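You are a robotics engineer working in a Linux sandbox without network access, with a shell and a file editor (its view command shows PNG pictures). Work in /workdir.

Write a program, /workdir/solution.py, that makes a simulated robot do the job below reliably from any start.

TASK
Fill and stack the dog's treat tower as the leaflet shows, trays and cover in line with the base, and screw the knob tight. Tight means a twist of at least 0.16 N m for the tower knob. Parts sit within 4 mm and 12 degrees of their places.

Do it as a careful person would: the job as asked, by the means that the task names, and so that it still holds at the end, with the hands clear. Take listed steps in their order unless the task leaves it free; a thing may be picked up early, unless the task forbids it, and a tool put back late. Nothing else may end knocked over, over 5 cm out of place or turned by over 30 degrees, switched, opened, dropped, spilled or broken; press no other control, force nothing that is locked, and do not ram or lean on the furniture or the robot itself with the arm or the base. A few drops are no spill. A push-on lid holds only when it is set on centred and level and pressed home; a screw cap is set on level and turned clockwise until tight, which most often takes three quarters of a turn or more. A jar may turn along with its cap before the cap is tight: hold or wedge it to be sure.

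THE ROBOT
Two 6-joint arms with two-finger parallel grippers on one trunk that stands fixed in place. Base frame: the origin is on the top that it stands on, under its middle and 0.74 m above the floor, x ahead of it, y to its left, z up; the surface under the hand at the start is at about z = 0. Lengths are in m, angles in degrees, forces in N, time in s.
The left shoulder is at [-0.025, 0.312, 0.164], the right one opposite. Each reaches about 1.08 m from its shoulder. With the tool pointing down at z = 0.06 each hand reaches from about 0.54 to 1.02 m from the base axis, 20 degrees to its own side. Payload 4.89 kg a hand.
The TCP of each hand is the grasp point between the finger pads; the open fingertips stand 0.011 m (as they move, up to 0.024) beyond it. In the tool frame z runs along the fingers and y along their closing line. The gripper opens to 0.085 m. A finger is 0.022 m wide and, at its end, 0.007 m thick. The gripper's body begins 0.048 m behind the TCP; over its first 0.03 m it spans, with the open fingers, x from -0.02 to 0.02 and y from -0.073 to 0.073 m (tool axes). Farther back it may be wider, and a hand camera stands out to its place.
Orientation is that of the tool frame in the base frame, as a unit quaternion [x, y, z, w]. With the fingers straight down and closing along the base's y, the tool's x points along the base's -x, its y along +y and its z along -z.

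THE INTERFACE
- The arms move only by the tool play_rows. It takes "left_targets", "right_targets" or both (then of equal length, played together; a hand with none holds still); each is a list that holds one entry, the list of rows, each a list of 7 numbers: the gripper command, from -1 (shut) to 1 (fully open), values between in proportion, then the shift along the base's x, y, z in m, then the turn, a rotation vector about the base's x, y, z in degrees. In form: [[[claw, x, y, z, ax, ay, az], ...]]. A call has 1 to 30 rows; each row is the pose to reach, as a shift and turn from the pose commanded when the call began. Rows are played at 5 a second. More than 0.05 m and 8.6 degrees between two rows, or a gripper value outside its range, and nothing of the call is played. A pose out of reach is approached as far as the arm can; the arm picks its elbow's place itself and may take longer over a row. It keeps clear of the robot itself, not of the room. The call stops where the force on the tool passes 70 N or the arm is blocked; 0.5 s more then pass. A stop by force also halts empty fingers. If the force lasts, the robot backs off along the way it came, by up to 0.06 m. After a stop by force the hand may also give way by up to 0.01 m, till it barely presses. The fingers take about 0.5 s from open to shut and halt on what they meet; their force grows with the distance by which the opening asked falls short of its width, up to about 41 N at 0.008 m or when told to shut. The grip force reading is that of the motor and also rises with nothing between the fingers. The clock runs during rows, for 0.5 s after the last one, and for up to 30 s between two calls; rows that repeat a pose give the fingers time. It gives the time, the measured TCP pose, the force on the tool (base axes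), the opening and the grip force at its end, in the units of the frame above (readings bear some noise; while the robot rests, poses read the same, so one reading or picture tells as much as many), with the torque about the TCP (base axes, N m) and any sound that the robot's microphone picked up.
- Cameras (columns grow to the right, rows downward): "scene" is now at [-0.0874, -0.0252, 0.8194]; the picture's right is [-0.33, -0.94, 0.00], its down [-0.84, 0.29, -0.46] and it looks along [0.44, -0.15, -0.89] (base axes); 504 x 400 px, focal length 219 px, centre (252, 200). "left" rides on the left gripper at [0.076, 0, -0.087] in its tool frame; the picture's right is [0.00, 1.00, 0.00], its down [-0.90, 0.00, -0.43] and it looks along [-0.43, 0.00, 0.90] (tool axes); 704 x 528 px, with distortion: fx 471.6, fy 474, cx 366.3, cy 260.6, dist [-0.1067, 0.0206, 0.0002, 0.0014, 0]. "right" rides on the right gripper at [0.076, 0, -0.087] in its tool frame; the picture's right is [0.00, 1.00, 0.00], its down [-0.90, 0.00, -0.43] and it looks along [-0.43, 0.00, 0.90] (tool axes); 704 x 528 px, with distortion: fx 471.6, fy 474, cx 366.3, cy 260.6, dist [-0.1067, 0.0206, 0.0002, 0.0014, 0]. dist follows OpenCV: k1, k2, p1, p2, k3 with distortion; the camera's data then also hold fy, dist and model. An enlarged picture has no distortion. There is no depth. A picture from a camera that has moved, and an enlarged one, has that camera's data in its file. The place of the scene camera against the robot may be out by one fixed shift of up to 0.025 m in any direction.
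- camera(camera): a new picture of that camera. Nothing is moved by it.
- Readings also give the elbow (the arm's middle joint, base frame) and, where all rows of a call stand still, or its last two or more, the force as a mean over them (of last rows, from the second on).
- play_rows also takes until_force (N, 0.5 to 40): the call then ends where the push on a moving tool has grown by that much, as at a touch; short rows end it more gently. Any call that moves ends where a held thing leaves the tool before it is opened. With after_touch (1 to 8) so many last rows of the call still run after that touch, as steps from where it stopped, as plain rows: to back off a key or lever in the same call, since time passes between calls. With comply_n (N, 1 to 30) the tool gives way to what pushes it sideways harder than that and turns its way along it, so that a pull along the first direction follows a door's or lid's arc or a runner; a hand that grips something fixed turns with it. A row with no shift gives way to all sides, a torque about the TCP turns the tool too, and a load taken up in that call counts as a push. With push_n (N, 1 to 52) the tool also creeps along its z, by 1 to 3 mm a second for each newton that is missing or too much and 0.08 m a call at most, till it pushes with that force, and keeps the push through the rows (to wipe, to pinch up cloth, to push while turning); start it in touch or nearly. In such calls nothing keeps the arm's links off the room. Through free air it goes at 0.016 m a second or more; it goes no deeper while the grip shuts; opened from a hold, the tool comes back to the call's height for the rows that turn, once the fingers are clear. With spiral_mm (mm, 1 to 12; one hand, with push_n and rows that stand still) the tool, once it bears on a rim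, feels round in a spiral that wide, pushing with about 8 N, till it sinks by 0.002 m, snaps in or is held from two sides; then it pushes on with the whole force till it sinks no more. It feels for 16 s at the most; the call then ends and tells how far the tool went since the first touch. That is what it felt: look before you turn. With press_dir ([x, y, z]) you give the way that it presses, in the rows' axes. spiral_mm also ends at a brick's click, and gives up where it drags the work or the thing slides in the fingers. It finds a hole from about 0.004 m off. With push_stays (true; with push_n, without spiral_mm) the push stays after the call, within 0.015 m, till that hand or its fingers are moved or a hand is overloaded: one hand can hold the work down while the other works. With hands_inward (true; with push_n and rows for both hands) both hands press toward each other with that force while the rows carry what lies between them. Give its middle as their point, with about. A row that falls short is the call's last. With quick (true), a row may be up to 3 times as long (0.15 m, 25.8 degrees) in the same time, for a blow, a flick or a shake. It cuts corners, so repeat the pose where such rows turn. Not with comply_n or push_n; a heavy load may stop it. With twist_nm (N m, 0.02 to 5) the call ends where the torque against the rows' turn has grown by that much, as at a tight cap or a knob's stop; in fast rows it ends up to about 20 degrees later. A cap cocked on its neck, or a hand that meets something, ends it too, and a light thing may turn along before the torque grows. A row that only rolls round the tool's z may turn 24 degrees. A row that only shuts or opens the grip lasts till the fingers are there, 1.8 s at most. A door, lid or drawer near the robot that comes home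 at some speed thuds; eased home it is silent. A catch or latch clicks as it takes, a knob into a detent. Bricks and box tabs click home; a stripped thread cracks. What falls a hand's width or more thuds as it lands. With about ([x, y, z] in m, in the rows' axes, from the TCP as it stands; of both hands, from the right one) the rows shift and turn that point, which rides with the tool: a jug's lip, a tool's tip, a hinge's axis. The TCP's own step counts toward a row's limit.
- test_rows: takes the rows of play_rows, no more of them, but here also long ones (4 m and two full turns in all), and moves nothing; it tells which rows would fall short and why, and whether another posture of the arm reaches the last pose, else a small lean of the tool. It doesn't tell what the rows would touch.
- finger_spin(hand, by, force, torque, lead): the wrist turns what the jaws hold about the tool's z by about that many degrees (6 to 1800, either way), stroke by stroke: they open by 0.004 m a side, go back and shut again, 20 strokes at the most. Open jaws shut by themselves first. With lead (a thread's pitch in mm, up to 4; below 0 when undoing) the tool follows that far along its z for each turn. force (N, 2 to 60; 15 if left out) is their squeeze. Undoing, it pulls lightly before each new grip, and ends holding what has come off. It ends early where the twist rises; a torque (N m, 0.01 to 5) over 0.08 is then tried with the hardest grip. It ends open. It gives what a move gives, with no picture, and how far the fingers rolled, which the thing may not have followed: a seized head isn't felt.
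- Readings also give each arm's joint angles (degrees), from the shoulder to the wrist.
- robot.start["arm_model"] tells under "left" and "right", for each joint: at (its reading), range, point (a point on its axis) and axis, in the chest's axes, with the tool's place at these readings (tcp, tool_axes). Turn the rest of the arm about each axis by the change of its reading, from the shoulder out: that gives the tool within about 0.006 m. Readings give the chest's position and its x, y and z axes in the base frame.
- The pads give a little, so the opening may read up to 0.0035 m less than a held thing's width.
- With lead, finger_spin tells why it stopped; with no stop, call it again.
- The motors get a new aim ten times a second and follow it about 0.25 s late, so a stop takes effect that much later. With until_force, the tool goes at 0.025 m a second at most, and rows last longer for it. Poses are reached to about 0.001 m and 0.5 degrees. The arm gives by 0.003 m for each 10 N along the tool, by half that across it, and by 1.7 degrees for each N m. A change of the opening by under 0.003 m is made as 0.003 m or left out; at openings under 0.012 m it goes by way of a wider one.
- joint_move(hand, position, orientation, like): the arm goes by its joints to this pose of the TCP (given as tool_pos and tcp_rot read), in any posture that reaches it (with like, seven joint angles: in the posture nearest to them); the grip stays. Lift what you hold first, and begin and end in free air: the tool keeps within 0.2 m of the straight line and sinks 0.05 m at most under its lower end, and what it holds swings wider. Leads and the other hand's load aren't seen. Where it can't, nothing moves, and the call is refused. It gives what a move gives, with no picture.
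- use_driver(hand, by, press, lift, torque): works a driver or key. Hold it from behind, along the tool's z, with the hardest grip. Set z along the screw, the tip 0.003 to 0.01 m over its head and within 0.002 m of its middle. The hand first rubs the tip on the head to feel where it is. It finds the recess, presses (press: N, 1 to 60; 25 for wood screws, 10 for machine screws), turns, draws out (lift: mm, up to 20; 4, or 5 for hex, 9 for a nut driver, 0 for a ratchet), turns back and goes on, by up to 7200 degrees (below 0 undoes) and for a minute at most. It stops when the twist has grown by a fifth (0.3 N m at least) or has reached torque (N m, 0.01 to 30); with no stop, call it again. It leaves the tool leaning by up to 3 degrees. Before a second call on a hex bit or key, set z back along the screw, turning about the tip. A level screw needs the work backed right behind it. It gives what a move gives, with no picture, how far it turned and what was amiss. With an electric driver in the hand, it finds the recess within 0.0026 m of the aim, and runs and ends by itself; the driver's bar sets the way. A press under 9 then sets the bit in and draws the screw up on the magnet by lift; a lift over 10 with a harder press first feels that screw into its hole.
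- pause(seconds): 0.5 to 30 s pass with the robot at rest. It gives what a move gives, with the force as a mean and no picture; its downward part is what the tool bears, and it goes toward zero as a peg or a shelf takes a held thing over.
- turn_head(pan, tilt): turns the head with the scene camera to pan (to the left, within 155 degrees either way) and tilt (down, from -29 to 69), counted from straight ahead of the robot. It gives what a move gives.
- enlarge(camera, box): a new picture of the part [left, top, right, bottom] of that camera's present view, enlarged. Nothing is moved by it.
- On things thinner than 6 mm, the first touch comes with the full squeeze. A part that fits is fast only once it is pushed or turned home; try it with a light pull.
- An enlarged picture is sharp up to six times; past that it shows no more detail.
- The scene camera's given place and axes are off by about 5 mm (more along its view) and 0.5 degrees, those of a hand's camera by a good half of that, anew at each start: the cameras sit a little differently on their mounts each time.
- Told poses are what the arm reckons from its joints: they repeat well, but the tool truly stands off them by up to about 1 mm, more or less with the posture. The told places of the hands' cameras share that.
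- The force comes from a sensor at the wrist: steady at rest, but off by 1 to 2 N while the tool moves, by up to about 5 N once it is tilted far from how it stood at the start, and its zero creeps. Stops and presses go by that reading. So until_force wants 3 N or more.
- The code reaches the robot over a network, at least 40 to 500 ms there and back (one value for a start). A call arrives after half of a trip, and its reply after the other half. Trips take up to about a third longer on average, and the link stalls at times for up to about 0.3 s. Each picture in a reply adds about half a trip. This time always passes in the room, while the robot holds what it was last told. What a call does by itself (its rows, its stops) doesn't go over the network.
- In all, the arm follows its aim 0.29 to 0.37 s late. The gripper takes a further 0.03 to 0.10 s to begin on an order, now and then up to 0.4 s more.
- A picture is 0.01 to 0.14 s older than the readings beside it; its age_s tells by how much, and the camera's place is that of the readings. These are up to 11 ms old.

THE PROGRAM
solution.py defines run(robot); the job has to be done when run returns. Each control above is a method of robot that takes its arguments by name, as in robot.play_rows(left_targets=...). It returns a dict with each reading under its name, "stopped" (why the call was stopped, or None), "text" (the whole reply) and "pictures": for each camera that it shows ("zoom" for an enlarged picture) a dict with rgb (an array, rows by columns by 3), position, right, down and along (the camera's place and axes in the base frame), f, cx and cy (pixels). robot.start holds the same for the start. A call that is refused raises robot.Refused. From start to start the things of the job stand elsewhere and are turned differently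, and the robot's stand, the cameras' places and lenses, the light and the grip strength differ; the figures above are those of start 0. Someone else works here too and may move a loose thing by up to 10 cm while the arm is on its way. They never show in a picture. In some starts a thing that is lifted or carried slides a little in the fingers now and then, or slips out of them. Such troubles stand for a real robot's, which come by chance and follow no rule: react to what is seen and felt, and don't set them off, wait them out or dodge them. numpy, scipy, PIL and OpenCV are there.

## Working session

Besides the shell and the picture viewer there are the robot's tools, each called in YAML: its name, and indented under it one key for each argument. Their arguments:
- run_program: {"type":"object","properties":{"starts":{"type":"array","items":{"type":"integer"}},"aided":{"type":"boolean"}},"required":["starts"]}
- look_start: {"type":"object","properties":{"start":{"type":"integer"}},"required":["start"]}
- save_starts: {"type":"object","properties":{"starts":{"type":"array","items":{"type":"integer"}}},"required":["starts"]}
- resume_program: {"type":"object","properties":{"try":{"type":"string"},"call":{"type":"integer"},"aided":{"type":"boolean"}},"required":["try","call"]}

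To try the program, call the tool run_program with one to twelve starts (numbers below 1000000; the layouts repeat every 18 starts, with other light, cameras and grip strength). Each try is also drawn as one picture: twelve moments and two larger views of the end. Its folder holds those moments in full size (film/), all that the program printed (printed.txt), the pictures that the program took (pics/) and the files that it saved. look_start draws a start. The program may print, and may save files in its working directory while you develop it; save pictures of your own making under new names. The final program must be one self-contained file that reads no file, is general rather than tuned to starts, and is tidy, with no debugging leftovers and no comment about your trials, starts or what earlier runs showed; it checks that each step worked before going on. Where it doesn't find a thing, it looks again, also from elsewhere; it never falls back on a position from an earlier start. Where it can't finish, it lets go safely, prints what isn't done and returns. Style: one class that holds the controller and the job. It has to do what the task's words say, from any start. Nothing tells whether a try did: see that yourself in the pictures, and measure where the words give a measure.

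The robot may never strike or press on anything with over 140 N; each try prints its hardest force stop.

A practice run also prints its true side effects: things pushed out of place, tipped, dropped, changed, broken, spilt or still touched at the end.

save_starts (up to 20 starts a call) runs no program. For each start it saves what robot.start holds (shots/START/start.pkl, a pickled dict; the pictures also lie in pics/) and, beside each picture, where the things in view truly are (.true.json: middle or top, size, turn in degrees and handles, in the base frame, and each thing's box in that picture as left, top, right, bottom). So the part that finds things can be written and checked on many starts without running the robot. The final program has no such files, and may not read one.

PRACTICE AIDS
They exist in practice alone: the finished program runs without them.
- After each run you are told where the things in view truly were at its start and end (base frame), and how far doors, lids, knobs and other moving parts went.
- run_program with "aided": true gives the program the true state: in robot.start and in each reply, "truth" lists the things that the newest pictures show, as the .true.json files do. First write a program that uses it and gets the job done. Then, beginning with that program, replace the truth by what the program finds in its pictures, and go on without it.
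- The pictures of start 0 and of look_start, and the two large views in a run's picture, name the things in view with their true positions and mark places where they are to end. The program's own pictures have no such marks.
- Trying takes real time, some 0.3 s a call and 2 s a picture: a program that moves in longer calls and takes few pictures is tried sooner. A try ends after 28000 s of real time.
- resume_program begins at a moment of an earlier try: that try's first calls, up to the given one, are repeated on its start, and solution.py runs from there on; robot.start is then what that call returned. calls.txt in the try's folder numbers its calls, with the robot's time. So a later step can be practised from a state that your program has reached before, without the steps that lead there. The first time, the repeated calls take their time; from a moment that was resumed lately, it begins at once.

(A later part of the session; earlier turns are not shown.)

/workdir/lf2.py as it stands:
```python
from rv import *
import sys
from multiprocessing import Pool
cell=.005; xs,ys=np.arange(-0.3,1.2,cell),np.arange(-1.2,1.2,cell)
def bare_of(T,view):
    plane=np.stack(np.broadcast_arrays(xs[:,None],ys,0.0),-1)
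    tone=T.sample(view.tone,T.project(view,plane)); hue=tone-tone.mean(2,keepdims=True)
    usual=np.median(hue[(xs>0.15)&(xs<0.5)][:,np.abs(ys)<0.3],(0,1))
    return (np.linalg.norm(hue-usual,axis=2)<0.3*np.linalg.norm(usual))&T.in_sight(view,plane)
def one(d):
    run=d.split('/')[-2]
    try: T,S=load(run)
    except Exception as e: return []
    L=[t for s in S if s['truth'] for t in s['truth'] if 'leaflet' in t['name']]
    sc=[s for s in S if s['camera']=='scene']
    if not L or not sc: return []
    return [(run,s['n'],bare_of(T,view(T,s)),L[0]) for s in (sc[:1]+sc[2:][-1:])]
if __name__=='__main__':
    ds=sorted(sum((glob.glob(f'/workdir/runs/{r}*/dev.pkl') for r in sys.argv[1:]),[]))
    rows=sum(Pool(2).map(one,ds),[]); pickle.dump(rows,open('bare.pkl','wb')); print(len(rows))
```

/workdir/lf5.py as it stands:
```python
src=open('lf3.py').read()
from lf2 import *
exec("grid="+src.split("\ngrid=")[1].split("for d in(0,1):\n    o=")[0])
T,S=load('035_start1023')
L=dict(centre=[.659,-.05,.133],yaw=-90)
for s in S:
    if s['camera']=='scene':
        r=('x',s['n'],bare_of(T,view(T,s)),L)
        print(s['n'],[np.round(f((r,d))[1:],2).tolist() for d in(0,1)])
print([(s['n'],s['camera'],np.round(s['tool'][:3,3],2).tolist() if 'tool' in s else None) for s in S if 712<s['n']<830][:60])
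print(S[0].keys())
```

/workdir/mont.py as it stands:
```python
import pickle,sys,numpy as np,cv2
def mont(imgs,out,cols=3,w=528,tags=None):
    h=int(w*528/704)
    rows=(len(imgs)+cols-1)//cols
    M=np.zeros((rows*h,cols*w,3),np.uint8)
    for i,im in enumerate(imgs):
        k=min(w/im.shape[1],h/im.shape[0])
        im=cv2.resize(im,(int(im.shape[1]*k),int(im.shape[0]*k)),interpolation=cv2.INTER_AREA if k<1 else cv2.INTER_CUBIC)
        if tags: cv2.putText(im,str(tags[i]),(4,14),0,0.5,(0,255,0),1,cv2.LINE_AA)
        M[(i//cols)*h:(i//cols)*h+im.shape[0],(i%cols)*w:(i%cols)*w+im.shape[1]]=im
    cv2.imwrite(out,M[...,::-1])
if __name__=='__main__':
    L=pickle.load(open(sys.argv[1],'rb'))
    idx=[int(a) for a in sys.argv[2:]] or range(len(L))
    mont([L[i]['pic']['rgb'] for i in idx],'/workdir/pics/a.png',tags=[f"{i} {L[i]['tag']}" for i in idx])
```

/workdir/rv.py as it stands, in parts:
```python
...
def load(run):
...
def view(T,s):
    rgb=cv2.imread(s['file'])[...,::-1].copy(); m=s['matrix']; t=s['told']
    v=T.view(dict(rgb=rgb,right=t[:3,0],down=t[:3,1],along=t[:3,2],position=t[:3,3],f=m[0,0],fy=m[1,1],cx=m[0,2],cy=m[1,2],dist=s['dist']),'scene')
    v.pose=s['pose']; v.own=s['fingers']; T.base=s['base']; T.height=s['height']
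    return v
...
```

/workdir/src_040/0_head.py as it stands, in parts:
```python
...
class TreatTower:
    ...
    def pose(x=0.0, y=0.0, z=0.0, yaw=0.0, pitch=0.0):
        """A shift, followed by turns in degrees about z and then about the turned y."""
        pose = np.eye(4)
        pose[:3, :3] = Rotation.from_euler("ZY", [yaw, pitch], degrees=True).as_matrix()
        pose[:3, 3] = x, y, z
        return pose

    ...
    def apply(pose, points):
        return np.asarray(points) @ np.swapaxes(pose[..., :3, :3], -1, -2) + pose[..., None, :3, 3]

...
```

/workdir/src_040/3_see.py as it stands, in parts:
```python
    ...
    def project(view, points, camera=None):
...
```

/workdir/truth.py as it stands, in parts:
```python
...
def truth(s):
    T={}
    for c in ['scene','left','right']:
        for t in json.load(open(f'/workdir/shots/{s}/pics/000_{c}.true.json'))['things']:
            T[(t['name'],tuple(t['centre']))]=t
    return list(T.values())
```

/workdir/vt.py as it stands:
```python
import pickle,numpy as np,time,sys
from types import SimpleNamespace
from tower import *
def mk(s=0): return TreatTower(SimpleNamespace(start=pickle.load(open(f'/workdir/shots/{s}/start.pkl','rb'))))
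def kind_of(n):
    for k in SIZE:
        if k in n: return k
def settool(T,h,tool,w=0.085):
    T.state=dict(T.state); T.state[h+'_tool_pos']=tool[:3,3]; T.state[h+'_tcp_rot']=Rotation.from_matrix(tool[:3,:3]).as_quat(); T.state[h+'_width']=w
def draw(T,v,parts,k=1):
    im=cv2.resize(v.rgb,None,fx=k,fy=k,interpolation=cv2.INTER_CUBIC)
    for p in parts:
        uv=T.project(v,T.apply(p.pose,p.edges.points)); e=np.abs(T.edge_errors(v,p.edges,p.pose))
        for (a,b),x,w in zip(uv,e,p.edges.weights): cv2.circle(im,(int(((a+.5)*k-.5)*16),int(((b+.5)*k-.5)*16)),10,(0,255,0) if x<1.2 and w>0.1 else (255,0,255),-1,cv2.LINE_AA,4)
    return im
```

```bash
cd /workdir; sed -i 's/^exec("grid="/T,S=load("035_start1023")\nexec("grid="/' lf5.py; python3 lf5.py | cut -c1-3000; cat src/1_arm.py src/2_move.py
```

```text
7 [[0.87, 0.6, 0.01, -0.01, -1.0], [0.84, 0.53, 0.01, -0.01, -1.0]]
55 [[0.84, 0.62, -0.0, 0.0, -1.0], [0.81, 0.52, -0.0, 0.0, -1.0]]
71 [[0.84, 0.62, -0.0, 0.0, -1.0], [0.81, 0.52, -0.0, 0.0, -1.0]]
86 [[0.83, 0.61, -0.0, 0.0, -1.0], [0.8, 0.52, -0.0, 0.0, -1.0]]
233 [[0.86, 0.63, 0.0, -0.0, -1.0], [0.83, 0.52, 0.0, -0.0, -1.0]]
351 [[0.91, 0.66, 0.0, 0.0, -1.0], [0.87, 0.52, 0.0, 0.0, -1.0]]
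413 [[0.9, 0.55, 0.0, 0.0, -1.0], [0.86, 0.53, 0.0, 0.0, -1.0]]
514 [[0.91, 0.55, -0.0, 0.0, -1.0], [0.88, 0.52, -0.0, 0.0, -1.0]]
596 [[0.92, 0.56, -0.0, 0.0, -1.0], [0.89, 0.53, -0.0, 0.0, -1.0]]
712 [[0.93, 0.57, 0.01, 0.01, 1.0], [0.89, 0.54, 0.01, 0.01, 1.0]]
833 [[0.31, 0.78, -0.36, -0.19, -11.0], [-0.03, 0.76, -0.36, -0.19, -11.0]]
945 [[0.31, 0.78, -0.36, -0.19, -11.0], [-0.03, 0.75, -0.36, -0.19, -11.0]]
1057 [[0.31, 0.78, -0.36, -0.19, -11.0], [-0.03, 0.76, -0.36, -0.19, -11.0]]
1108 [[0.31, 0.78, -0.36, -0.19, -11.0], [-0.03, 0.75, -0.36, -0.19, -11.0]]
1217 [[0.31, 0.78, -0.36, -0.19, -11.0], [-0.03, 0.75, -0.36, -0.19, -11.0]]
[(730, 'left', [0.1, 0.01, 0.21]), (732, 'left', [0.1, 0.01, 0.21]), (734, 'left', [0.1, 0.01, 0.21]), (736, 'left', [0.49, -0.15, 0.27]), (738, 'left', [0.53, -0.05, 0.27]), (740, 'left', [0.53, -0.24, 0.27]), (742, 'left', [0.36, -0.05, 0.27]), (744, 'left', [0.36, -0.24, 0.27]), (747, 'left', [0.7, -0.05, 0.27]), (752, 'right', [0.7, -0.24, 0.27]), (754, 'right', [0.53, 0.14, 0.27]), (756, 'right', [0.53, -0.44, 0.27]), (758, 'right', [0.19, -0.05, 0.27]), (760, 'right', [0.19, -0.24, 0.27]), (762, 'right', [0.36, 0.14, 0.27]), (764, 'right', [0.36, -0.44, 0.27]), (768, 'left', [0.7, 0.14, 0.27]), (773, 'right', [0.7, -0.44, 0.27]), (775, 'right', [0.19, 0.14, 0.27]), (777, 'right', [0.03, -0.05, 0.27]), (779, 'right', [0.02, -0.24, 0.27]), (783, 'left', [0.53, 0.34, 0.27]), (788, 'right', [0.53, -0.63, 0.27]), (791, 'right', [0.36, 0.34, 0.27]), (794, 'right', [0.36, -0.63, 0.27]), (799, 'left', [0.7, 0.34, 0.27]), (804, 'right', [0.7, -0.63, 0.27]), (807, 'right', [0.02, 0.14, 0.27]), (809, 'right', [0.19, 0.34, 0.27]), (812, 'right', [0.19, -0.63, 0.27]), (818, 'left', [0.53, 0.53, 0.27]), (820, 'left', [0.36, 0.53, 0.27]), (822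, 'left', [0.7, 0.53, 0.27]), (824, 'left', [0.19, 0.53, 0.27]), (825, 'left', [0.19, 0.53, 0.27]), (829, 'left', [0.2, 0.01, 0.27])]
dict_keys(['n', 'camera', 'pose', 'told', 'fingers', 'matrix', 'dist', 'base', 'height', 'held', 'tool', 'truth', 'file'])
    # ---------------------------------------------------------------- the arms and the room

    def joints(self, hand, tools):
        """The arm's posture, elbow up, for each of the tool poses."""
        side, up = SIDE[hand], np.array([0.0, 0.0, 1.0])
        shoulder = self.foot[hand] + SHOULDER_Z * up
        wrist = tools[:, :3, 3] - HAND_LENGTH * tools[:, :3, 2] - shoulder
        radius = np.hypot(wrist[:, 0], wrist[:, 1])
        heading = np.arctan2(wrist[:, 1], wrist[:, 0]) - side * np.arcsin(np.minimum(WRIST_ASIDE / radius, 1))
        ahead = np.stack([np.cos(heading), np.sin(heading), 0 * heading], 1)
        aside = side * np.cross(up, ahead)
        link = side * np.cross(tools[:, :3, 2], aside)
        spread = np.linalg.norm(link, axis=1)
        link /= spread[:, None]
        forearm_end = wrist - WRIST_LINK * link - WRIST_ASIDE * aside
        along, height = np.sum(forearm_end * ahead, 1), forearm_end[:, 2]
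        bend = np.arccos(np.clip((along**2 + height**2 - UPPER_ARM**2 - FOREARM**2) / (2 * UPPER_ARM * FOREARM), -1, 1))
        lift = np.arctan2(along, height) - np.arctan2(FOREARM * np.sin(bend), UPPER_ARM + FOREARM * np.cos(bend))
        elbow = UPPER_ARM * (np.sin(lift)[:, None] * ahead + np.cos(lift)[:, None] * up)
        roll = np.degrees(np.arctan2(np.sum(link * tools[:, :3, 1], 1), -np.sum(link * tools[:, :3, 0], 1)))
        valid = (radius > WRIST_ASIDE + 0.02) & (np.abs(np.degrees(bend) - 88) < 72)
        valid &= (np.abs(roll) < 164) & (spread > 0.6)
        return SimpleNamespace(shoulder=shoulder + 0 * elbow, elbow=shoulder + elbow, wrist=shoulder + forearm_end,
                               aside=aside, link=link, heading=np.degrees(heading), roll=roll, valid=valid)

    def bent(self, hand, tools, angles):
        """Where tool poses go if the wrist's first two joints stand off by small angles."""
        arm = self.joints(hand, tools)
        wrist = arm.wrist + WRIST_ASIDE * arm.aside
        turn = Rotation.from_rotvec(angles[0] * arm.aside + angles[1] * arm.link)
        moves = np.tile(np.eye(4), (len(tools), 1, 1))
        moves[:, :3, :3], moves[:, :3, 3] = turn.as_matrix(), wrist - turn.apply(wrist)
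        return moves @ tools

    def arm_spheres(self, hand, arm):
        """Spheres (x, y, z, radius) round the arm's links: those near the trunk, and the outer ones."""
        def chain(start, end, count, radius):
            centres = np.linspace(start, end, count, axis=1)
            return np.concatenate([centres, np.full((*centres.shape[:2], 1), radius)], 2)

        foot, aside = self.foot[hand] + 0 * arm.shoulder, arm.aside
        inner = (chain(foot + [0, 0, 0.01], foot + [0, 0, 0.075], 3, 0.08),
                 chain(foot + [0, 0, 0.1], arm.shoulder + [0, 0, 0.02], 4, 0.064),
                 chain(arm.shoulder + 0.05 * aside, arm.shoulder + 0.16 * aside, 4, 0.068),
                 chain(arm.shoulder + 0.138 * aside, arm.elbow + 0.138 * aside, 10, 0.056))
        outer = (chain(arm.elbow + 0.16 * aside, arm.elbow + 0.01 * aside, 4, 0.068),
                 chain(arm.elbow + 0.007 * aside, arm.wrist + 0.007 * aside, 9, 0.048),
                 chain(arm.wrist - 0.02 * aside, arm.wrist + 0.07 * aside, 3, 0.047),
                 chain(arm.wrist + WRIST_ASIDE * aside - 0.025 * arm.link,
                       arm.wrist + WRIST_ASIDE * aside + WRIST_LINK * arm.link, 4, 0.047))
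        return np.concatenate(inner, 1), np.concatenate(outer, 1)

    def hand_spheres(self, opening, load=None):
        """Spheres round the wrist, the hand's camera and plug, the fingers and the load, in the tool frame."""
        tip, half = np.interp(opening, *FINGERTIP), min(opening, FULL_OPENING) / 2
        spheres = [(0, 0, z, 0.042) for z in (-0.27, -0.21, -0.18, -0.15, -0.12)]
        spheres += [(0, 0, -0.075, 0.028), (0.082, 0, -0.095, 0.021), (0.052, 0, -0.112, 0.014),
                    (-0.043, 0, -0.088, 0.019), (-0.043, 0, -0.103, 0.019)]
        for side in (-1, 1):
            spheres += [(0, side * 0.049, -0.07, 0.022), (0, side * (half + 0.014), tip - 0.054, 0.019),
                        (0, side * (half + 0.005), tip - 0.028, 0.013)]
            spheres += [(x, side * (half + 0.004), tip - 0.007, 0.007) for x in (-0.006, 0.006)]
        if load is not None:
            length, width, height = SIZE[load.kind]
            radius = height / 2
            xs = np.linspace(radius - length / 2, length / 2 - radius, int(length / 0.025) + 1)
            centres = [(x, side * (width / 2 - radius), radius) for x in xs for side in (-1, 1)]
            spheres += [(*centre, radius) for centre in self.apply(load.pose, centres)]
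        return np.array(spheres, float)

    def box(self, frame, length, width, bottom, top):
        """A box that stands on a frame's origin, as its middle's pose and its half size."""
        return frame @ self.pose(z=(bottom + top) / 2), np.array([length, width, top - bottom]) / 2

    @staticmethod
    def outside(points, box):
        """How far each point is from a box."""
        middle, half = box
        return np.linalg.norm(np.maximum(np.abs((points - middle[:3, 3]) @ middle[:3, :3]) - half, 0), axis=1)

    def part_box(self, kind, pose):
        return self.box(pose, *SIZE[kind][:2], 0, SIZE[kind][2])

    def tower_boxes(self, base=None):
        """The base, the stack, and the post's two parts."""
        base = self.base if base is None else base
        if base is None:
            return []
        return [self.part_box("base", base), self.box(base, *SIZE["tray"][:2], 0, self.height),
                self.box(base, 0.020, 0.020, 0, POST_SHOULDER), self.box(base, 0.012, 0.012, 0, POST_TOP)]

    def fixed_boxes(self):
        """The head with its mast, and the leaflet with its prop."""
        boxes = [self.box(self.pose(), 0.092, 0.092, 0, 0.06), self.box(self.pose(x=-0.012), 0.17, 0.058, 0.06, 0.11),
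                 self.box(self.pose(x=0.015, pitch=-13), 0.058, 0.058, 0, 0.8),
                 self.box(self.pose(x=-0.15), 0.2, 0.18, 0.69, 0.96)]
        if self.leaflet is not None:
            width, depth, height = SIZE["leaflet"]
            card = self.leaflet @ self.pose(yaw=90, pitch=np.degrees(np.arctan2(depth, height))) @ self.pose(x=0.08)
            boxes += [self.box(card, 0.18, width + 0.03, 0, np.hypot(depth, height) + 0.02)]
        return boxes

    def clearance(self, hand, tools, opening, load=None, boxes=(), floor=-np.inf):
        """The least room that the arm, its hand and the load have over these tool poses; negative if out of reach.

        Besides the robot, the walls and the leaflet, it counts the given boxes and a level floor."""
        arm = self.joints(hand, tools)
        if not arm.valid.all():
            return -1.0

        def gap(a, b):
            squares = (np.sum(a[..., :3] ** 2, -1)[..., None] + np.sum(b[..., :3] ** 2, -1)[..., None, :]
                       - 2 * a[..., :3] @ np.swapaxes(b[..., :3], -1, -2))
            return (np.sqrt(np.abs(squares)) - a[..., 3, None] - b[..., None, :, 3]).min()

        def whole(name, posture, poses, spheres):
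            radii = np.broadcast_to(spheres[:, 3:], (len(poses), len(spheres), 1))
            return (*self.arm_spheres(name, posture), np.concatenate([self.apply(poses, spheres[:, :3]), radii], 2))

        inner, outer, tool = whole(hand, arm, tools, self.hand_spheres(opening, load))
        other = self.other(hand)
        rest = self.rest[other][None]
        neighbour = np.concatenate(whole(other, self.joints(other, rest), rest, self.hand_spheres(FULL_OPENING)), 1)
        moving = np.concatenate([inner[:, 7:], outer, tool], 1).reshape(-1, 4)
        gaps = [gap(moving, neighbour[0]) - 0.024, gap(np.concatenate([outer[:, -4:], tool], 1), inner) - 0.014,
                gap(tool[:, 3:], outer[:, 4:13]), (moving[:, 2] - moving[:, 3]).min() - floor,
                (tool[:, :11, 2] - tool[:, :11, 3]).min(), (tool[:, 15, 2] - tool[:, 15, 3]).min(),
                self.table[1, 0] - (moving[:, 0] + moving[:, 3]).max(),
                (moving[:, 1] - moving[:, 3]).min() - self.table[0, 1] + 0.17]
        gaps += [(self.outside(moving[:, :3], box) - moving[:, 3]).min() for box in (*self.fixed_boxes(), *boxes)]
        self.gaps = np.array(gaps)  # DEV
        return float(min(gaps))

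    def room_in(self, hand, tool, opening, load=None):
        """The room that the arm has in one pose, the tower counted in."""
        return self.clearance(hand, tool[None], opening, load, self.tower_boxes())

    def to_polar(self, hand, tool):
        """A tool pose as bearing and distance from the arm's foot, height, yaw against the bearing, and lean."""
        x, y, z = tool[:3, 3] - self.foot[hand]
        bearing = np.degrees(np.arctan2(y, x)) + 90 * -SIDE[hand]
        bearing = self.wrap(bearing) + 90 * SIDE[hand]
        axis = np.cross(DOWN[:3, 2], tool[:3, 2])
        lean = axis / np.sinc(np.arccos(np.clip(-tool[2, 2], -1, 1)) / np.pi)
        yaw = self.yaw(self.nudge([0, 0, 0, *-lean]) @ tool @ DOWN)
        arm = self.joints(hand, tool[None])
        expected = self.wrap(arm.heading[0] - bearing) - arm.roll[0]
        turn = expected + self.wrap(yaw - bearing - expected)
        return np.array([bearing, np.hypot(x, y), z, turn, *np.degrees(self.pose(yaw=-yaw)[:2, :3] @ lean)])

    def from_polar(self, hand, polar):
        bearing, radius, z, turn = polar[:, :4].T
        lean = Rotation.from_rotvec(np.c_[polar[:, 4:], 0 * z], degrees=True)
        tools = np.tile(np.eye(4), (len(polar), 1, 1))
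        tools[:, :3, :3] = (Rotation.from_rotvec(np.outer(bearing + turn, [0, 0, 1]), degrees=True) * lean).as_matrix()
        bearing = np.radians(bearing)
        tools[:, :3, 3] = self.foot[hand] + np.c_[radius * np.cos(bearing), radius * np.sin(bearing), z]
        return tools @ DOWN

    @staticmethod
    def polar_length(a, b):
        """The length of a move in metres, where turning counts as the way that takes as long."""
        bearing, radius, z, turn, *lean = np.moveaxis(b - a, -1, 0)
        arc = np.radians(bearing) * np.maximum(a[..., 1], b[..., 1])
        return np.linalg.norm([arc, radius, z, 0.005 * (bearing + turn), *np.multiply(0.005, lean)], axis=0)

    def route(self, hand, start, goal, opening, load=None):
        """The corners, in polar form, of a clear way between two tool poses; None if there is none."""
        def room(tools):
            return self.clearance(hand, tools, opening, load, self.tower_boxes(), floor=0.022)

        def clear(i, j):
            if (i, j) not in checked:
                between = np.linspace(stops[i], stops[j], int(costs[i, j] / 0.015) + 1)
                checked[i, j] = room(self.from_polar(hand, between))
            return checked[i, j] >= min(wanted, rooms[i] - 0.001, rooms[j] - 0.001)

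        first, last = self.to_polar(hand, start), self.to_polar(hand, goal)
        stops, rooms, checked = [first, last], [room(start[None]), room(goal[None])], {}
        if min(rooms) < -0.5:
            return None
        low, top = sorted((first[2], last[2]))
        for spread, wanted in ((0, 0.014), (1, 0.014), (1, 0.014), (0.5, 0.008), (1, 0.008), (2, 0.008)):
            vias = np.array([np.r_[end[0], end[1] + out, z, end[3:]] for end in (first, last)
                             for out in (0, -0.08, 0.08) for z in (end[2] + 0.01, end[2] + 0.05, top, top + 0.1)])
            if spread:
                vias = first + self.random.uniform(-0.3, 1.3, (60, 6)).clip(0, 1) * (last - first)
                vias += self.random.normal(size=(60, 6)) * spread * [12, 0.07, 0, 25, 0, 0]
                vias[:, 2] = self.random.uniform(low, top + 0.1 * spread, 60)
            for via, tool in zip(vias, self.from_polar(hand, vias)):
                if room(tool[None]) > 0.015:
                    stops, rooms = stops + [via], rooms + [0.015]
            costs = self.polar_length(np.array(stops)[:, None], np.array(stops)) + 0.04
            while (before := dijkstra(costs, indices=1, return_predecessors=True)[1])[0] >= 0:
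                way = [0]
                while way[-1] != 1:
                    way.append(before[way[-1]])
                blocked = next((leg for leg in zip(way, way[1:]) if not clear(*leg)), None)
                if blocked is None:
                    return [stops[index] for index in way]
                costs[blocked] = costs[blocked[::-1]] = 0
        return None

    def park_pose(self, hand):
        """High over the arm's foot, where the arm is out of the other's way and hides little of the table."""
        return self.from_polar(hand, np.array([[SIDE[hand] * 124.0, 0.22, 0.70, SIDE[hand] * -40.0, 0, 0]]))[0]

    @staticmethod
    def other(hand):
        return "left" if hand == "right" else "right"

    # ---------------------------------------------------------------- moving

    def told(self, hand):
        """The tool's pose as the arm reckons it."""
        pose = np.eye(4)
        pose[:3, :3] = Rotation.from_quat(self.state[f"{hand}_tcp_rot"]).as_matrix()
        pose[:3, 3] = self.state[f"{hand}_tool_pos"]
        return pose

    def tool(self, hand):
        return self.bent(hand, self.told(hand)[None], self.wrist_error[hand])[0]

    def width(self, hand):
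        return self.state[f"{hand}_width"]

    def span(self, hand):
        """The widest that a hand's fingers will be on its next move."""
        return max(self.opening[hand], self.width(hand))

    def play(self, hand, tools, **options):
        """Plays the tool poses as rows. Returns why the robot stopped, or None."""
        claw = min(2 * self.opening[hand] / FULL_OPENING - 1, 1)
        origin = self.told(hand)
        for first in range(0, len(tools), 30):
            chunk = self.bent(hand, np.array(tools[first:first + 30]), -self.wrist_error[hand])
            turns = Rotation.from_matrix(chunk[:, :3, :3] @ origin[:3, :3].T).as_rotvec(degrees=True)
            jumps = np.flatnonzero(np.linalg.norm(turns, axis=1) > 170)
            if len(jumps):
                cut = first + jumps[0]
                return self.play(hand, tools[first:cut], **options) or self.play(hand, tools[cut:], **options)
            rows = np.c_[np.full(len(chunk), claw), chunk[:, :3, 3] - origin[:3, 3], turns]
            self.state = self.robot.play_rows(**{f"{hand}_targets": [rows.tolist()]}, **options)
            if self.held is not None:
                self.site = self.tool(hand)
            if self.state["stopped"]:
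                return self.state["stopped"]
            origin = chunk[-1]
            if np.linalg.norm(self.told(hand)[:3, 3] - origin[:3, 3]) > 0.005:
                return "out of reach"
        return None

    @staticmethod
    def eased(length, step):
        """Shares of a way, one for each row, that begin and end gently and keep the rows under a step."""
        count = int(np.ceil(length / step)) + 2
        speeds = np.minimum(np.minimum(np.arange(count) + 0.5, np.arange(count)[::-1] + 0.5) / 2, 1)
        return np.cumsum(speeds) / speeds.sum()

    def line(self, start, goal, shares):
        turn = Rotation.from_matrix(goal[:3, :3] @ start[:3, :3].T).as_rotvec()
        tools = np.tile(start, (len(shares), 1, 1))
        tools[:, :3, :3] = Rotation.from_rotvec(np.outer(shares, turn)).as_matrix() @ start[:3, :3]
        tools[:, :3, 3] += np.outer(shares, goal[:3, 3] - start[:3, 3])
        return tools

    def slide(self, hand, goal, step=0.02, **options):
        """A straight move. Returns why the robot stopped, or None."""
        start = self.tool(hand)
        turn = np.degrees(Rotation.from_matrix(goal[:3, :3] @ start[:3, :3].T).magnitude())
        length = max(np.linalg.norm(goal[:3, 3] - start[:3, 3]), turn * step / 6)
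        return self.play(hand, self.line(start, goal, self.eased(length, step)), **options)

    def travel(self, hand, goal):
        """Brings the tool to a pose by a clear way. At the edge of its reach, the arm first eases its posture."""
        if not self.joints(hand, self.tool(hand)[None]).valid[0]:
            now = self.to_polar(hand, self.tool(hand))
            easy = np.array([[now[0], 0.55, now[2], 0, 0, 0]])
            self.slide(hand, self.from_polar(hand, now + (easy - now) / 15)[0])
        way = self.route(hand, self.tool(hand), goal, self.span(hand), self.held)
        if way is None:
            raise self.Trouble(f"the {hand} hand has no clear way")
        step = 0.035 if self.held is None else 0.025
        polar = [a + np.outer(self.eased(self.polar_length(a, b), step), b - a) for a, b in zip(way, way[1:])]
        stopped = self.play(hand, self.from_polar(hand, np.concatenate(polar)))
        if stopped:
            raise self.Trouble(f"the {hand} hand didn't get there ({stopped})")

    def grip(self, hand, opening):
        """Moves the fingers alone and returns the width that they reach."""
        self.opening[hand] = opening
        self.play(hand, [self.tool(hand)] * 3)
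        return self.width(hand)

    def park(self, hand):
        if np.linalg.norm(self.tool(hand)[:3, 3] - self.park_pose(hand)[:3, 3]) > 0.01:
            self.travel(hand, self.park_pose(hand))
        self.rest[hand] = self.park_pose(hand)

    def park_both(self):
        for hand in (self.hand, self.other(self.hand)):
            self.park(hand)

    def use(self, hand):
        """Gets the other arm out of a hand's way."""
        self.park(self.other(hand))
        self.hand = hand

    def lower(self, hand, goal, force, gently=0.005):
        """Goes straight to a pose, the last stretch slowly, and ends at a touch. Returns the way that is left."""
        start = self.tool(hand)
        length = np.linalg.norm(goal[:3, 3] - start[:3, 3])
        left = np.r_[np.arange(0, gently, 0.001), np.arange(gently, length, 0.0035)]
        stopped = self.play(hand, self.line(start, goal, 1 - left[left < length][::-1] / length), until_force=force)
        self.note("lower", (stopped or "")[:18], (self.tool(hand)[:3, 3] - goal[:3, 3]) * 1e3, self.state[f"{hand}_contact_force"])
        return self.tool(hand)[2, 3] - goal[2, 3]
```

```bash
cd /workdir; cat rv.py; cat > lf6.py <<'E'
from rv import *
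T,S=load('035_start1023')
for s in S:
    if 596<s['n']<800:
        L=[t for t in s['truth'] or [] if 'leaflet' in t['name']]
        print(s['n'],s['camera'],np.round(s['tool'][:3,3],2),round(T.yaw(s['tool'])),[(np.round(t['centre'],3).tolist(),t['yaw'],t.get('size')) for t in L])
E
python3 lf6.py
```

```text
from vt import *
import glob,json
from mont import mont
def load(run):
    d=sorted(glob.glob(f'/workdir/runs/{run}*'))[0]; D=pickle.load(open(d+'/dev.pkl','rb'))
    T=mk(0); vars(T).update(D['me'])
    F=[f for f in sorted(glob.glob(d+'/pics/*.png'),key=lambda f:int(f.split('/')[-1].split('_')[0])) if 'zoom' not in f and '/000_' not in f]
    J=[(f,np.array(json.load(open(f[:-3]+'json'))['position'])) for f in F]
    i=0
    for s in D['shots']:
        while np.linalg.norm(J[i][1]-s['told'][:3,3])>2e-4 or s['camera'] not in J[i][0]: i+=1
        s['file']=J[i][0]; i=min(i+1,len(J)-1)
    return T,D['shots']
def view(T,s):
    rgb=cv2.imread(s['file'])[...,::-1].copy(); m=s['matrix']; t=s['told']
    v=T.view(dict(rgb=rgb,right=t[:3,0],down=t[:3,1],along=t[:3,2],position=t[:3,3],f=m[0,0],fy=m[1,1],cx=m[0,2],cy=m[1,2],dist=s['dist']),'scene')
    v.pose=s['pose']; v.own=s['fingers']; T.base=s['base']; T.height=s['height']
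    return v
def crop(T,v,p,k=4,w=130,h=100):
    u,c=T.project(v,T.apply(p.pose,[(0,0,SIZE[p.kind][2]/2)]))[0].astype(int); im=draw(T,v,[p],k)
    return im[max(0,k*(c-h)):k*(c+h),max(0,k*(u-w)):k*(u+w)]
613 right [0.1  0.01 0.21] 0 []
615 right [0.1  0.01 0.21] -120 []
617 right [0.1  0.01 0.21] 120 []
619 right [ 0.48 -0.15  0.27] 120 [([0.659, -0.05, 0.133], -90.0, [0.42, 0.193, 0.265])]
621 right [ 0.53 -0.05  0.27] 120 [([0.659, -0.05, 0.133], -90.0, [0.42, 0.193, 0.265])]
623 right [ 0.53 -0.24  0.27] 120 [([0.659, -0.05, 0.133], -90.0, [0.42, 0.193, 0.265])]
625 right [ 0.36 -0.05  0.27] 120 [([0.659, -0.05, 0.133], -90.0, [0.42, 0.193, 0.265])]
627 right [ 0.36 -0.24  0.27] 120 [([0.659, -0.05, 0.133], -90.0, [0.42, 0.193, 0.265])]
629 right [ 0.7  -0.05  0.27] -180 [([0.66, -0.05, 0.133], -90.0, [0.42, 0.193, 0.265])]
631 right [ 0.7  -0.24  0.27] -180 [([0.665, -0.054, 0.133], -90.0, [0.42, 0.193, 0.265])]
633 right [0.53 0.14 0.27] -180 [([0.665, -0.054, 0.133], -90.0, [0.42, 0.193, 0.265])]
635 right [ 0.53 -0.44  0.27] -180 [([0.665, -0.054, 0.133], -90.0, [0.42, 0.193, 0.265])]
637 right [ 0.19 -0.05  0.27] 180 []
639 right [ 0.19 -0.24  0.27] 180 []
641 right [0.36 0.14 0.27] 180 [([0.665, -0.054, 0.133], -90.0, [0.42, 0.193, 0.265])]
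643 right [ 0.36 -0.44  0.27] -180 []
647 left [0.7  0.14 0.27] 180 [([0.665, -0.054, 0.133], -90.0, [0.42, 0.193, 0.265])]
652 right [ 0.7  -0.44  0.27] -90 [([0.665, -0.054, 0.133], -90.0, [0.42, 0.193, 0.265])]
654 right [0.19 0.14 0.27] -90 []
656 right [ 0.03 -0.05  0.27] -60 []
658 right [ 0.02 -0.24  0.27] -60 []
662 left [0.53 0.34 0.27] 90 []
667 right [ 0.53 -0.63  0.27] -90 []
670 right [0.36 0.34 0.27] -90 []
673 right [ 0.36 -0.63  0.27] -90 []
678 left [0.7  0.34 0.27] 90 [([0.665, -0.054, 0.133], -90.0, [0.42, 0.193, 0.265])]
683 right [ 0.7  -0.63  0.27] -90 []
686 right [0.03 0.14 0.27] -90 []
688 right [0.19 0.34 0.27] -90 []
691 right [ 0.19 -0.63  0.27] -120 []
697 left [0.53 0.53 0.27] 90 []
699 left [0.36 0.53 0.27] 90 []
701 left [0.7  0.53 0.27] 90 []
703 left [0.19 0.53 0.27] 120 []
704 left [0.19 0.53 0.27] 120 []
708 left [0.2  0.01 0.27] 120 []
710 left [0.2  0.01 0.26] 120 []Traceback (most recent call last):
  File "/workdir/lf6.py", line 6, in <module>
    print(s['n'],s['camera'],np.round(s['tool'][:3,3],2),round(T.yaw(s['tool'])),[(np.round(t['centre'],3).tolist(),t['yaw'],t.get('size')) for t in L])
                                      ~~~~~~~~~^^^^^^
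TypeError: 'NoneType' object is not subscriptable
```

```bash
cd /workdir; cat > lf7.py <<'E'
from rv import *
T,S=load('035_start1023')
ims=[]
for n in (712,631,641,647):
    s=[s for s in S if s['n']==n][0]; v=view(T,s)
    L=T.pose(.665,-.054,0,-90)
    im=cv2.resize(v.rgb[...,::-1].astype(np.uint8),None,fx=2,fy=2).copy()
    for back,col in ((.0965,(0,0,255)),(0,(0,255,0))):
        P=T.apply(L,[(-.21,-.0965,0),(.21,-.0965,0),(.21,back,.265),(-.21,back,.265)])
        P=np.concatenate([np.linspace(P[i],P[(i+1)%4],40) for i in range(4)])
        for u in T.project(v,P):
            if np.all(np.abs(u)<2000): cv2.circle(im,tuple((2*u).astype(int)),2,col,-1)
    ims.append(cv2.resize(im,(800,600)))
cv2.imwrite('pics/a.png',np.vstack([np.hstack(ims[:2]),np.hstack(ims[2:])]))
E
python3 lf7.py
```

```text
(no output)
```

View /workdir/pics/a.png

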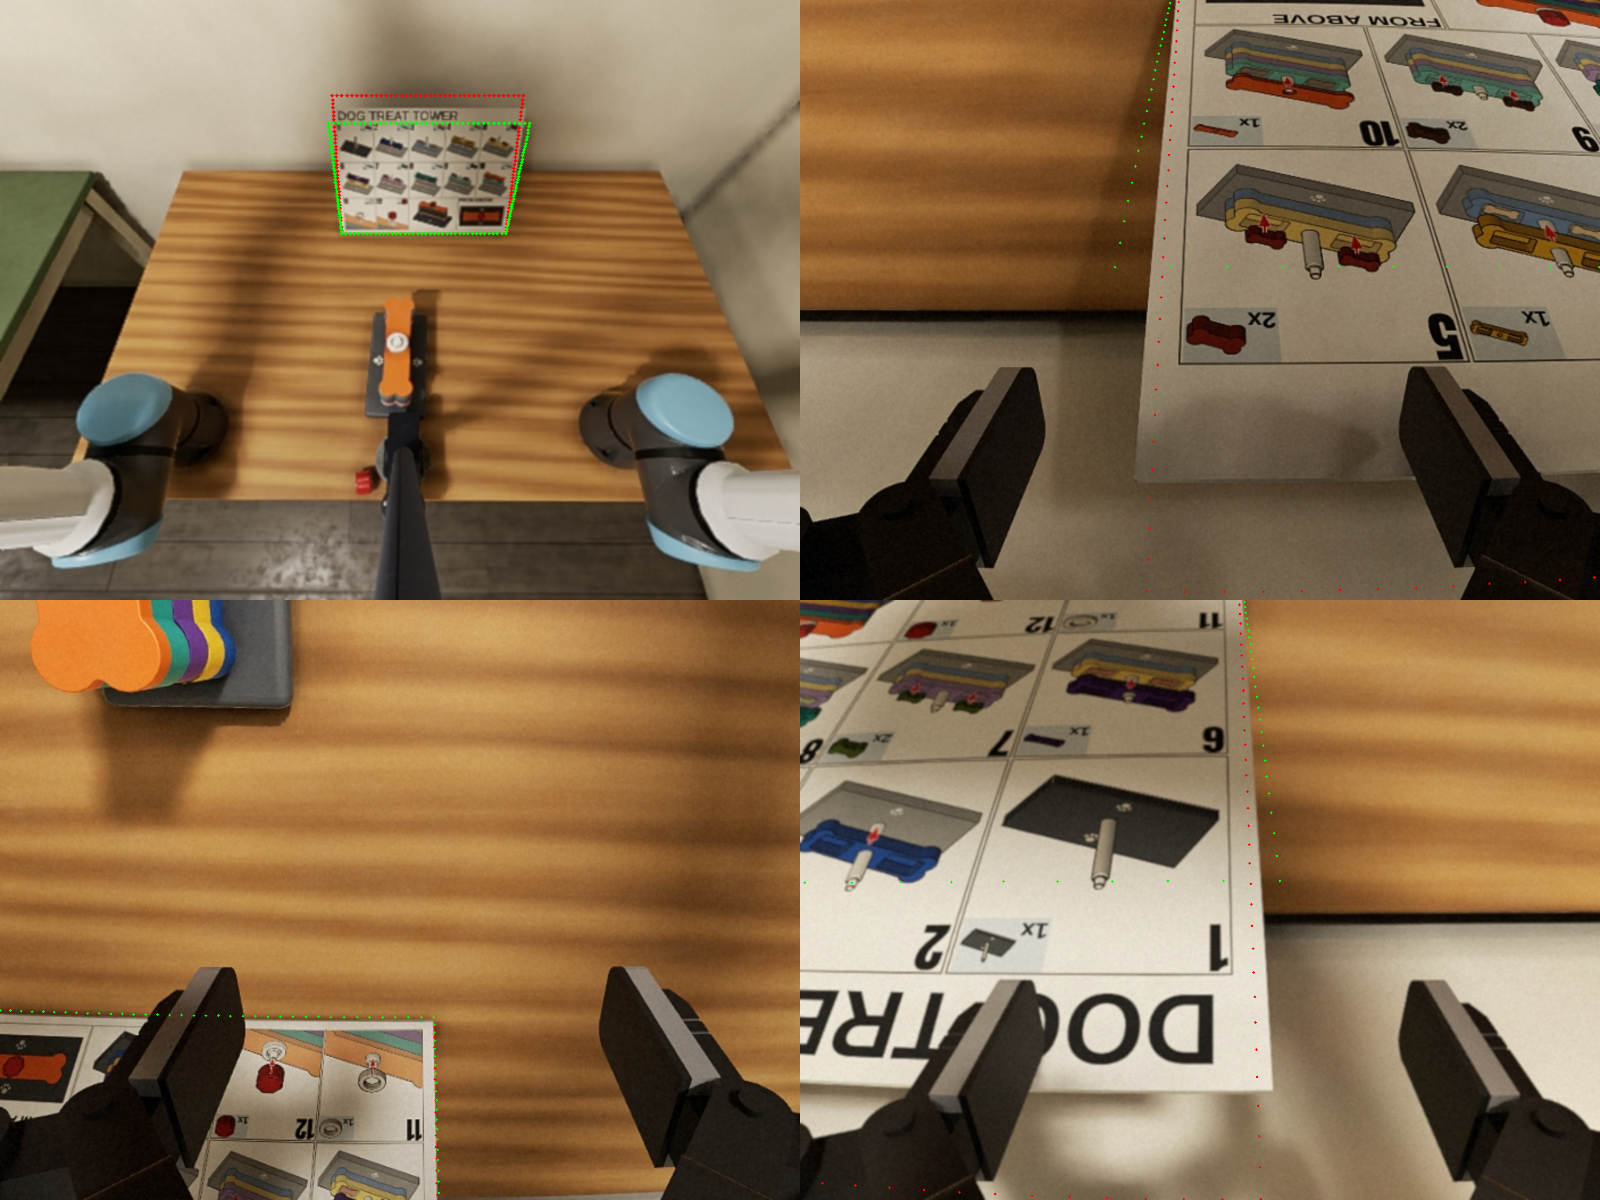

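```bash
cd /workdir; cat > lf8.py <<'E'
from rv import *
from scipy.optimize import least_squares
T,S=load('035_start1023')
V={n:view(T,[s for s in S if s['n']==n][0]) for n in (712,631,641,647)}
L=T.pose(.665,-.054,0,-90)
obs=[(631,1,(1137-800,482)),(647,-1,(1273-800,1090-600))]
def err(x):
    return np.concatenate([T.project(V[n],T.apply(L,[(side*.21,x[0],x[1])]))[0]-np.array(u)*704/800 for n,side,u in obs])
r=least_squares(err,[.04,.265]); print(r.x,r.fun)
def err(x): return T.project(V[641],T.apply(L,[(x[0],x[1],0.002)]))[0]-np.array([436,1020-600])*704/800
r=least_squares(err,[-.21,-.09]); print(r.x,r.fun)
E
python3 lf8.py
```

```text
[0.0537184  0.26601689] [-2.29717716 -1.14586033 -4.00500828  1.16595436]
[-0.21155213 -0.0951583 ] [ 0.00000000e+00 -5.68434189e-14]
```

```bash
cd /workdir; cat truth.py; cat vt.py | head -40; cat > lf9.py <<'E'
from rv import *
from truth import truth
T=mk(0)
for s in range(18):
    tr=truth(s); tr=list(tr.values()) if isinstance(tr,dict) else tr
    L=[t for t in tr if 'leaflet' in t['name']][0]
    F=T.pose(*L['centre'][:2],0,L['yaw'])@T.pose(y=-.0965); out=[]
    for t in tr:
        if t is L or 'centre' not in t or 'size' not in t: continue
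        P=T.apply(np.linalg.inv(F)@T.pose(*t['centre'][:2],0,t.get('yaw',0)),[(a*t['size'][0]/2,b*t['size'][1]/2,0) for a in np.linspace(-1,1,9) for b in(-1,1)])
        d=np.hypot(np.maximum(abs(P[:,0])-.21,0),np.maximum(-P[:,1],0)).min(); out.append((round(d,3),t['name']))
    print(s,np.round(F[:2,3],2),L['yaw'],sorted(out)[:2])
E
python3 lf9.py
```

```text
import json,pickle
def truth(s):
    T={}
    for c in ['scene','left','right']:
        for t in json.load(open(f'/workdir/shots/{s}/pics/000_{c}.true.json'))['things']:
            T[(t['name'],tuple(t['centre']))]=t
    return list(T.values())
import pickle,numpy as np,time,sys
from types import SimpleNamespace
from tower import *
def mk(s=0): return TreatTower(SimpleNamespace(start=pickle.load(open(f'/workdir/shots/{s}/start.pkl','rb'))))
def kind_of(n):
    for k in SIZE:
        if k in n: return k
def settool(T,h,tool,w=0.085):
    T.state=dict(T.state); T.state[h+'_tool_pos']=tool[:3,3]; T.state[h+'_tcp_rot']=Rotation.from_matrix(tool[:3,:3]).as_quat(); T.state[h+'_width']=w
def draw(T,v,parts,k=1):
    im=cv2.resize(v.rgb,None,fx=k,fy=k,interpolation=cv2.INTER_CUBIC)
    for p in parts:
        uv=T.project(v,T.apply(p.pose,p.edges.points)); e=np.abs(T.edge_errors(v,p.edges,p.pose))
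        for (a,b),x,w in zip(uv,e,p.edges.weights): cv2.circle(im,(int(((a+.5)*k-.5)*16),int(((b+.5)*k-.5)*16)),10,(0,255,0) if x<1.2 and w>0.1 else (255,0,255),-1,cv2.LINE_AA,4)
    return im
0 [ 0.59 -0.11] -91.0 [(np.float64(0.046), 'thick washer'), (np.float64(0.06), 'brown bone treat')]
1 [ 0.51 -0.  ] -90.0 [(np.float64(0.016), 'brown bone treat'), (np.float64(0.047), 'orange tower cover')]Traceback (most recent call last):
  File "/workdir/lf9.py", line 6, in <module>
    L=[t for t in tr if 'leaflet' in t['name']][0]
      ~~~~~~~~~~~~~~~~~~~~~~~~~~~~~~~~~~~~~~~~~^^^
IndexError: list index out of range
```

```bash
cd /workdir; python3 - <<'E'
s=open('lf9.py').read()
s=s.replace("    L=[t for t in tr if 'leaflet' in t['name']][0]","    L=([t for t in tr if 'leaflet' in t['name']]+[r[3] for r in R if int(r[0].split('start')[1])%18==s]+[None])[0]\n    if L is None: continue").replace("T=mk(0)","T=mk(0); R=pickle.load(open('bare.pkl','rb'))").replace("round(d,3)","round(float(d),3)")
open('lf9.py','w').write(s)
E
python3 lf9.py
```

```text
0 [ 0.59 -0.11] -91.0 [(0.046, 'thick washer'), (0.06, 'brown bone treat')]
1 [ 0.51 -0.  ] -90.0 [(0.016, 'brown bone treat'), (0.047, 'orange tower cover')]
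2 [0.56 0.  ] -88.0 [(0.019, 'red bone treat'), (0.043, 'tower knob')]
3 [ 0.55 -0.03] -88.0 [(0.039, 'orange tower cover'), (0.068, 'red bone treat')]
4 [0.58 0.19] -92.0 [(0.032, 'orange tower cover'), (0.039, 'beige bone treat')]
5 [0.48 0.08] -84.0 [(0.034, 'brown bone treat'), (0.049, 'beige bone treat')]
6 [ 0.58 -0.09] -91.0 [(0.052, 'orange tower cover'), (0.055, 'green bone treat')]
7 [0.58 0.17] -92.0 [(0.028, 'red bone treat'), (0.031, 'tower knob')]
8 [ 0.56 -0.14] -94.0 [(0.063, 'beige bone treat'), (0.082, 'tower knob')]
9 [0.54 0.15] -100.0 [(0.056, 'tower knob'), (0.075, 'green bone treat')]
10 [ 0.58 -0.17] -92.0 [(0.029, 'green bone treat'), (0.035, 'beige bone treat')]
11 [0.56 0.1 ] -92.0 [(0.052, 'green bone treat'), (0.085, 'beige bone treat')]
12 [0.57 0.2 ] -93.0 [(0.032, 'green bone treat'), (0.053, 'orange tower cover')]
13 [ 0.57 -0.06] -89.0 [(0.053, 'thick washer'), (0.068, 'green bone treat')]
14 [ 0.58 -0.12] -86.0 [(0.055, 'orange tower cover'), (0.059, 'thick washer')]
15 [ 0.56 -0.05] -90.0 [(0.016, 'red bone treat'), (0.032, 'thick washer')]
16 [0.54 0.03] -92.0 [(0.027, 'beige bone treat'), (0.044, 'orange tower cover')]
17 [0.59 0.04] -87.0 [(0.037, 'green bone treat'), (0.039, 'thick washer')]
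```

```bash
cd /workdir; cat > lf10.py <<'E'
import glob,pickle,numpy as np
from tower import *
for d in sorted(glob.glob('runs/0[2-4]*/dev.pkl')):
    try: D=pickle.load(open(d,'rb'))
    except Exception as e: continue
    L=[(s['n'],np.array(t['centre'])) for s in D['shots'] for t in s.get('truth') or [] if 'leaflet' in t['name']]
    if L:
        m=[(n,np.linalg.norm(c-L[0][1])) for n,c in L if np.linalg.norm(c-L[0][1])>0.0005]
        if m: print(d,m[0],m[-1])
E
python3 lf10.py; python3 lf3.py; ls *.py
```

```text
runs/027_start1003/dev.pkl (334, np.float64(0.0022360679774997916)) (414, np.float64(0.0010000000000000009))
runs/027_start1004/dev.pkl (462, np.float64(0.0036055512754639926)) (656, np.float64(0.0036055512754639926))
runs/035_start1023/dev.pkl (629, np.float64(0.0010000000000000009)) (1321, np.float64(0.3841692335416776))
runs/037_start123/dev.pkl (281, np.float64(0.0010000000000000009)) (281, np.float64(0.0010000000000000009))
runs/037_start128/dev.pkl (806, np.float64(0.0010000000000000009)) (878, np.float64(0.0010000000000000009))
runs/041_start1031/dev.pkl (645, np.float64(0.0010000000000000009)) (778, np.float64(0.0010000000000000009))
0 true [0.31 0.81 0.9 ] false [0.63 0.73 0.78] margin [-0.47 -0.01  0.02  0.08  0.09  0.11]
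   err [[-0.36, -0.024, -0.003, 0.015, 0.189], [-0.24, -0.016, 0.003, 0.03, 0.036], [-11.0, -1.32, -0.0, 2.0, 3.0]]
1 true [-0.03  0.76  0.86] false [0.55 0.62 0.75] margin [-0.78  0.09  0.13  0.13  0.14  0.14]
   err [[-0.365, -0.023, -0.003, 0.011, 0.017], [-0.187, -0.009, 0.003, 0.033, 0.036], [-11.0, -1.32, -0.0, 1.32, 2.0]]
b1.py
by.py
c1.py
c2.py
c3.py
cal1.py
cal2.py
cal3.py
chk.py
col1.py
col2.py
col3.py
d1.py
d2.py
dd.py
devlib.py
e.py
ed.py
exp1.py
exp2.py
exp3.py
exp4.py
exp5.py
exp6.py
f1.py
f2.py
final.py
final_034.py
geo.py
h1.py
h2.py
h3.py
harness.py
k1.py
k2.py
k3.py
k4.py
k5.py
lf.py
lf10.py
lf2.py
lf3.py
lf4.py
lf5.py
lf6.py
lf7.py
lf8.py
lf9.py
list_truth.py
m1.py
mkfinal.py
mont.py
n1.py
n2.py
n3.py
n4.py
n5.py
n6.py
n7.py
p1.py
p2.py
p3.py
p4.py
p5.py
pc1.py
pc2.py
pm.py
ps.py
q.py
q1.py
r1.py
r2.py
rv.py
s1.py
s2.py
s3.py
sh1.py
sl.py
slips.py
solution.py
t1.py
t2.py
t3.py
t4.py
tl.py
tower.py
truth.py
vt.py
```

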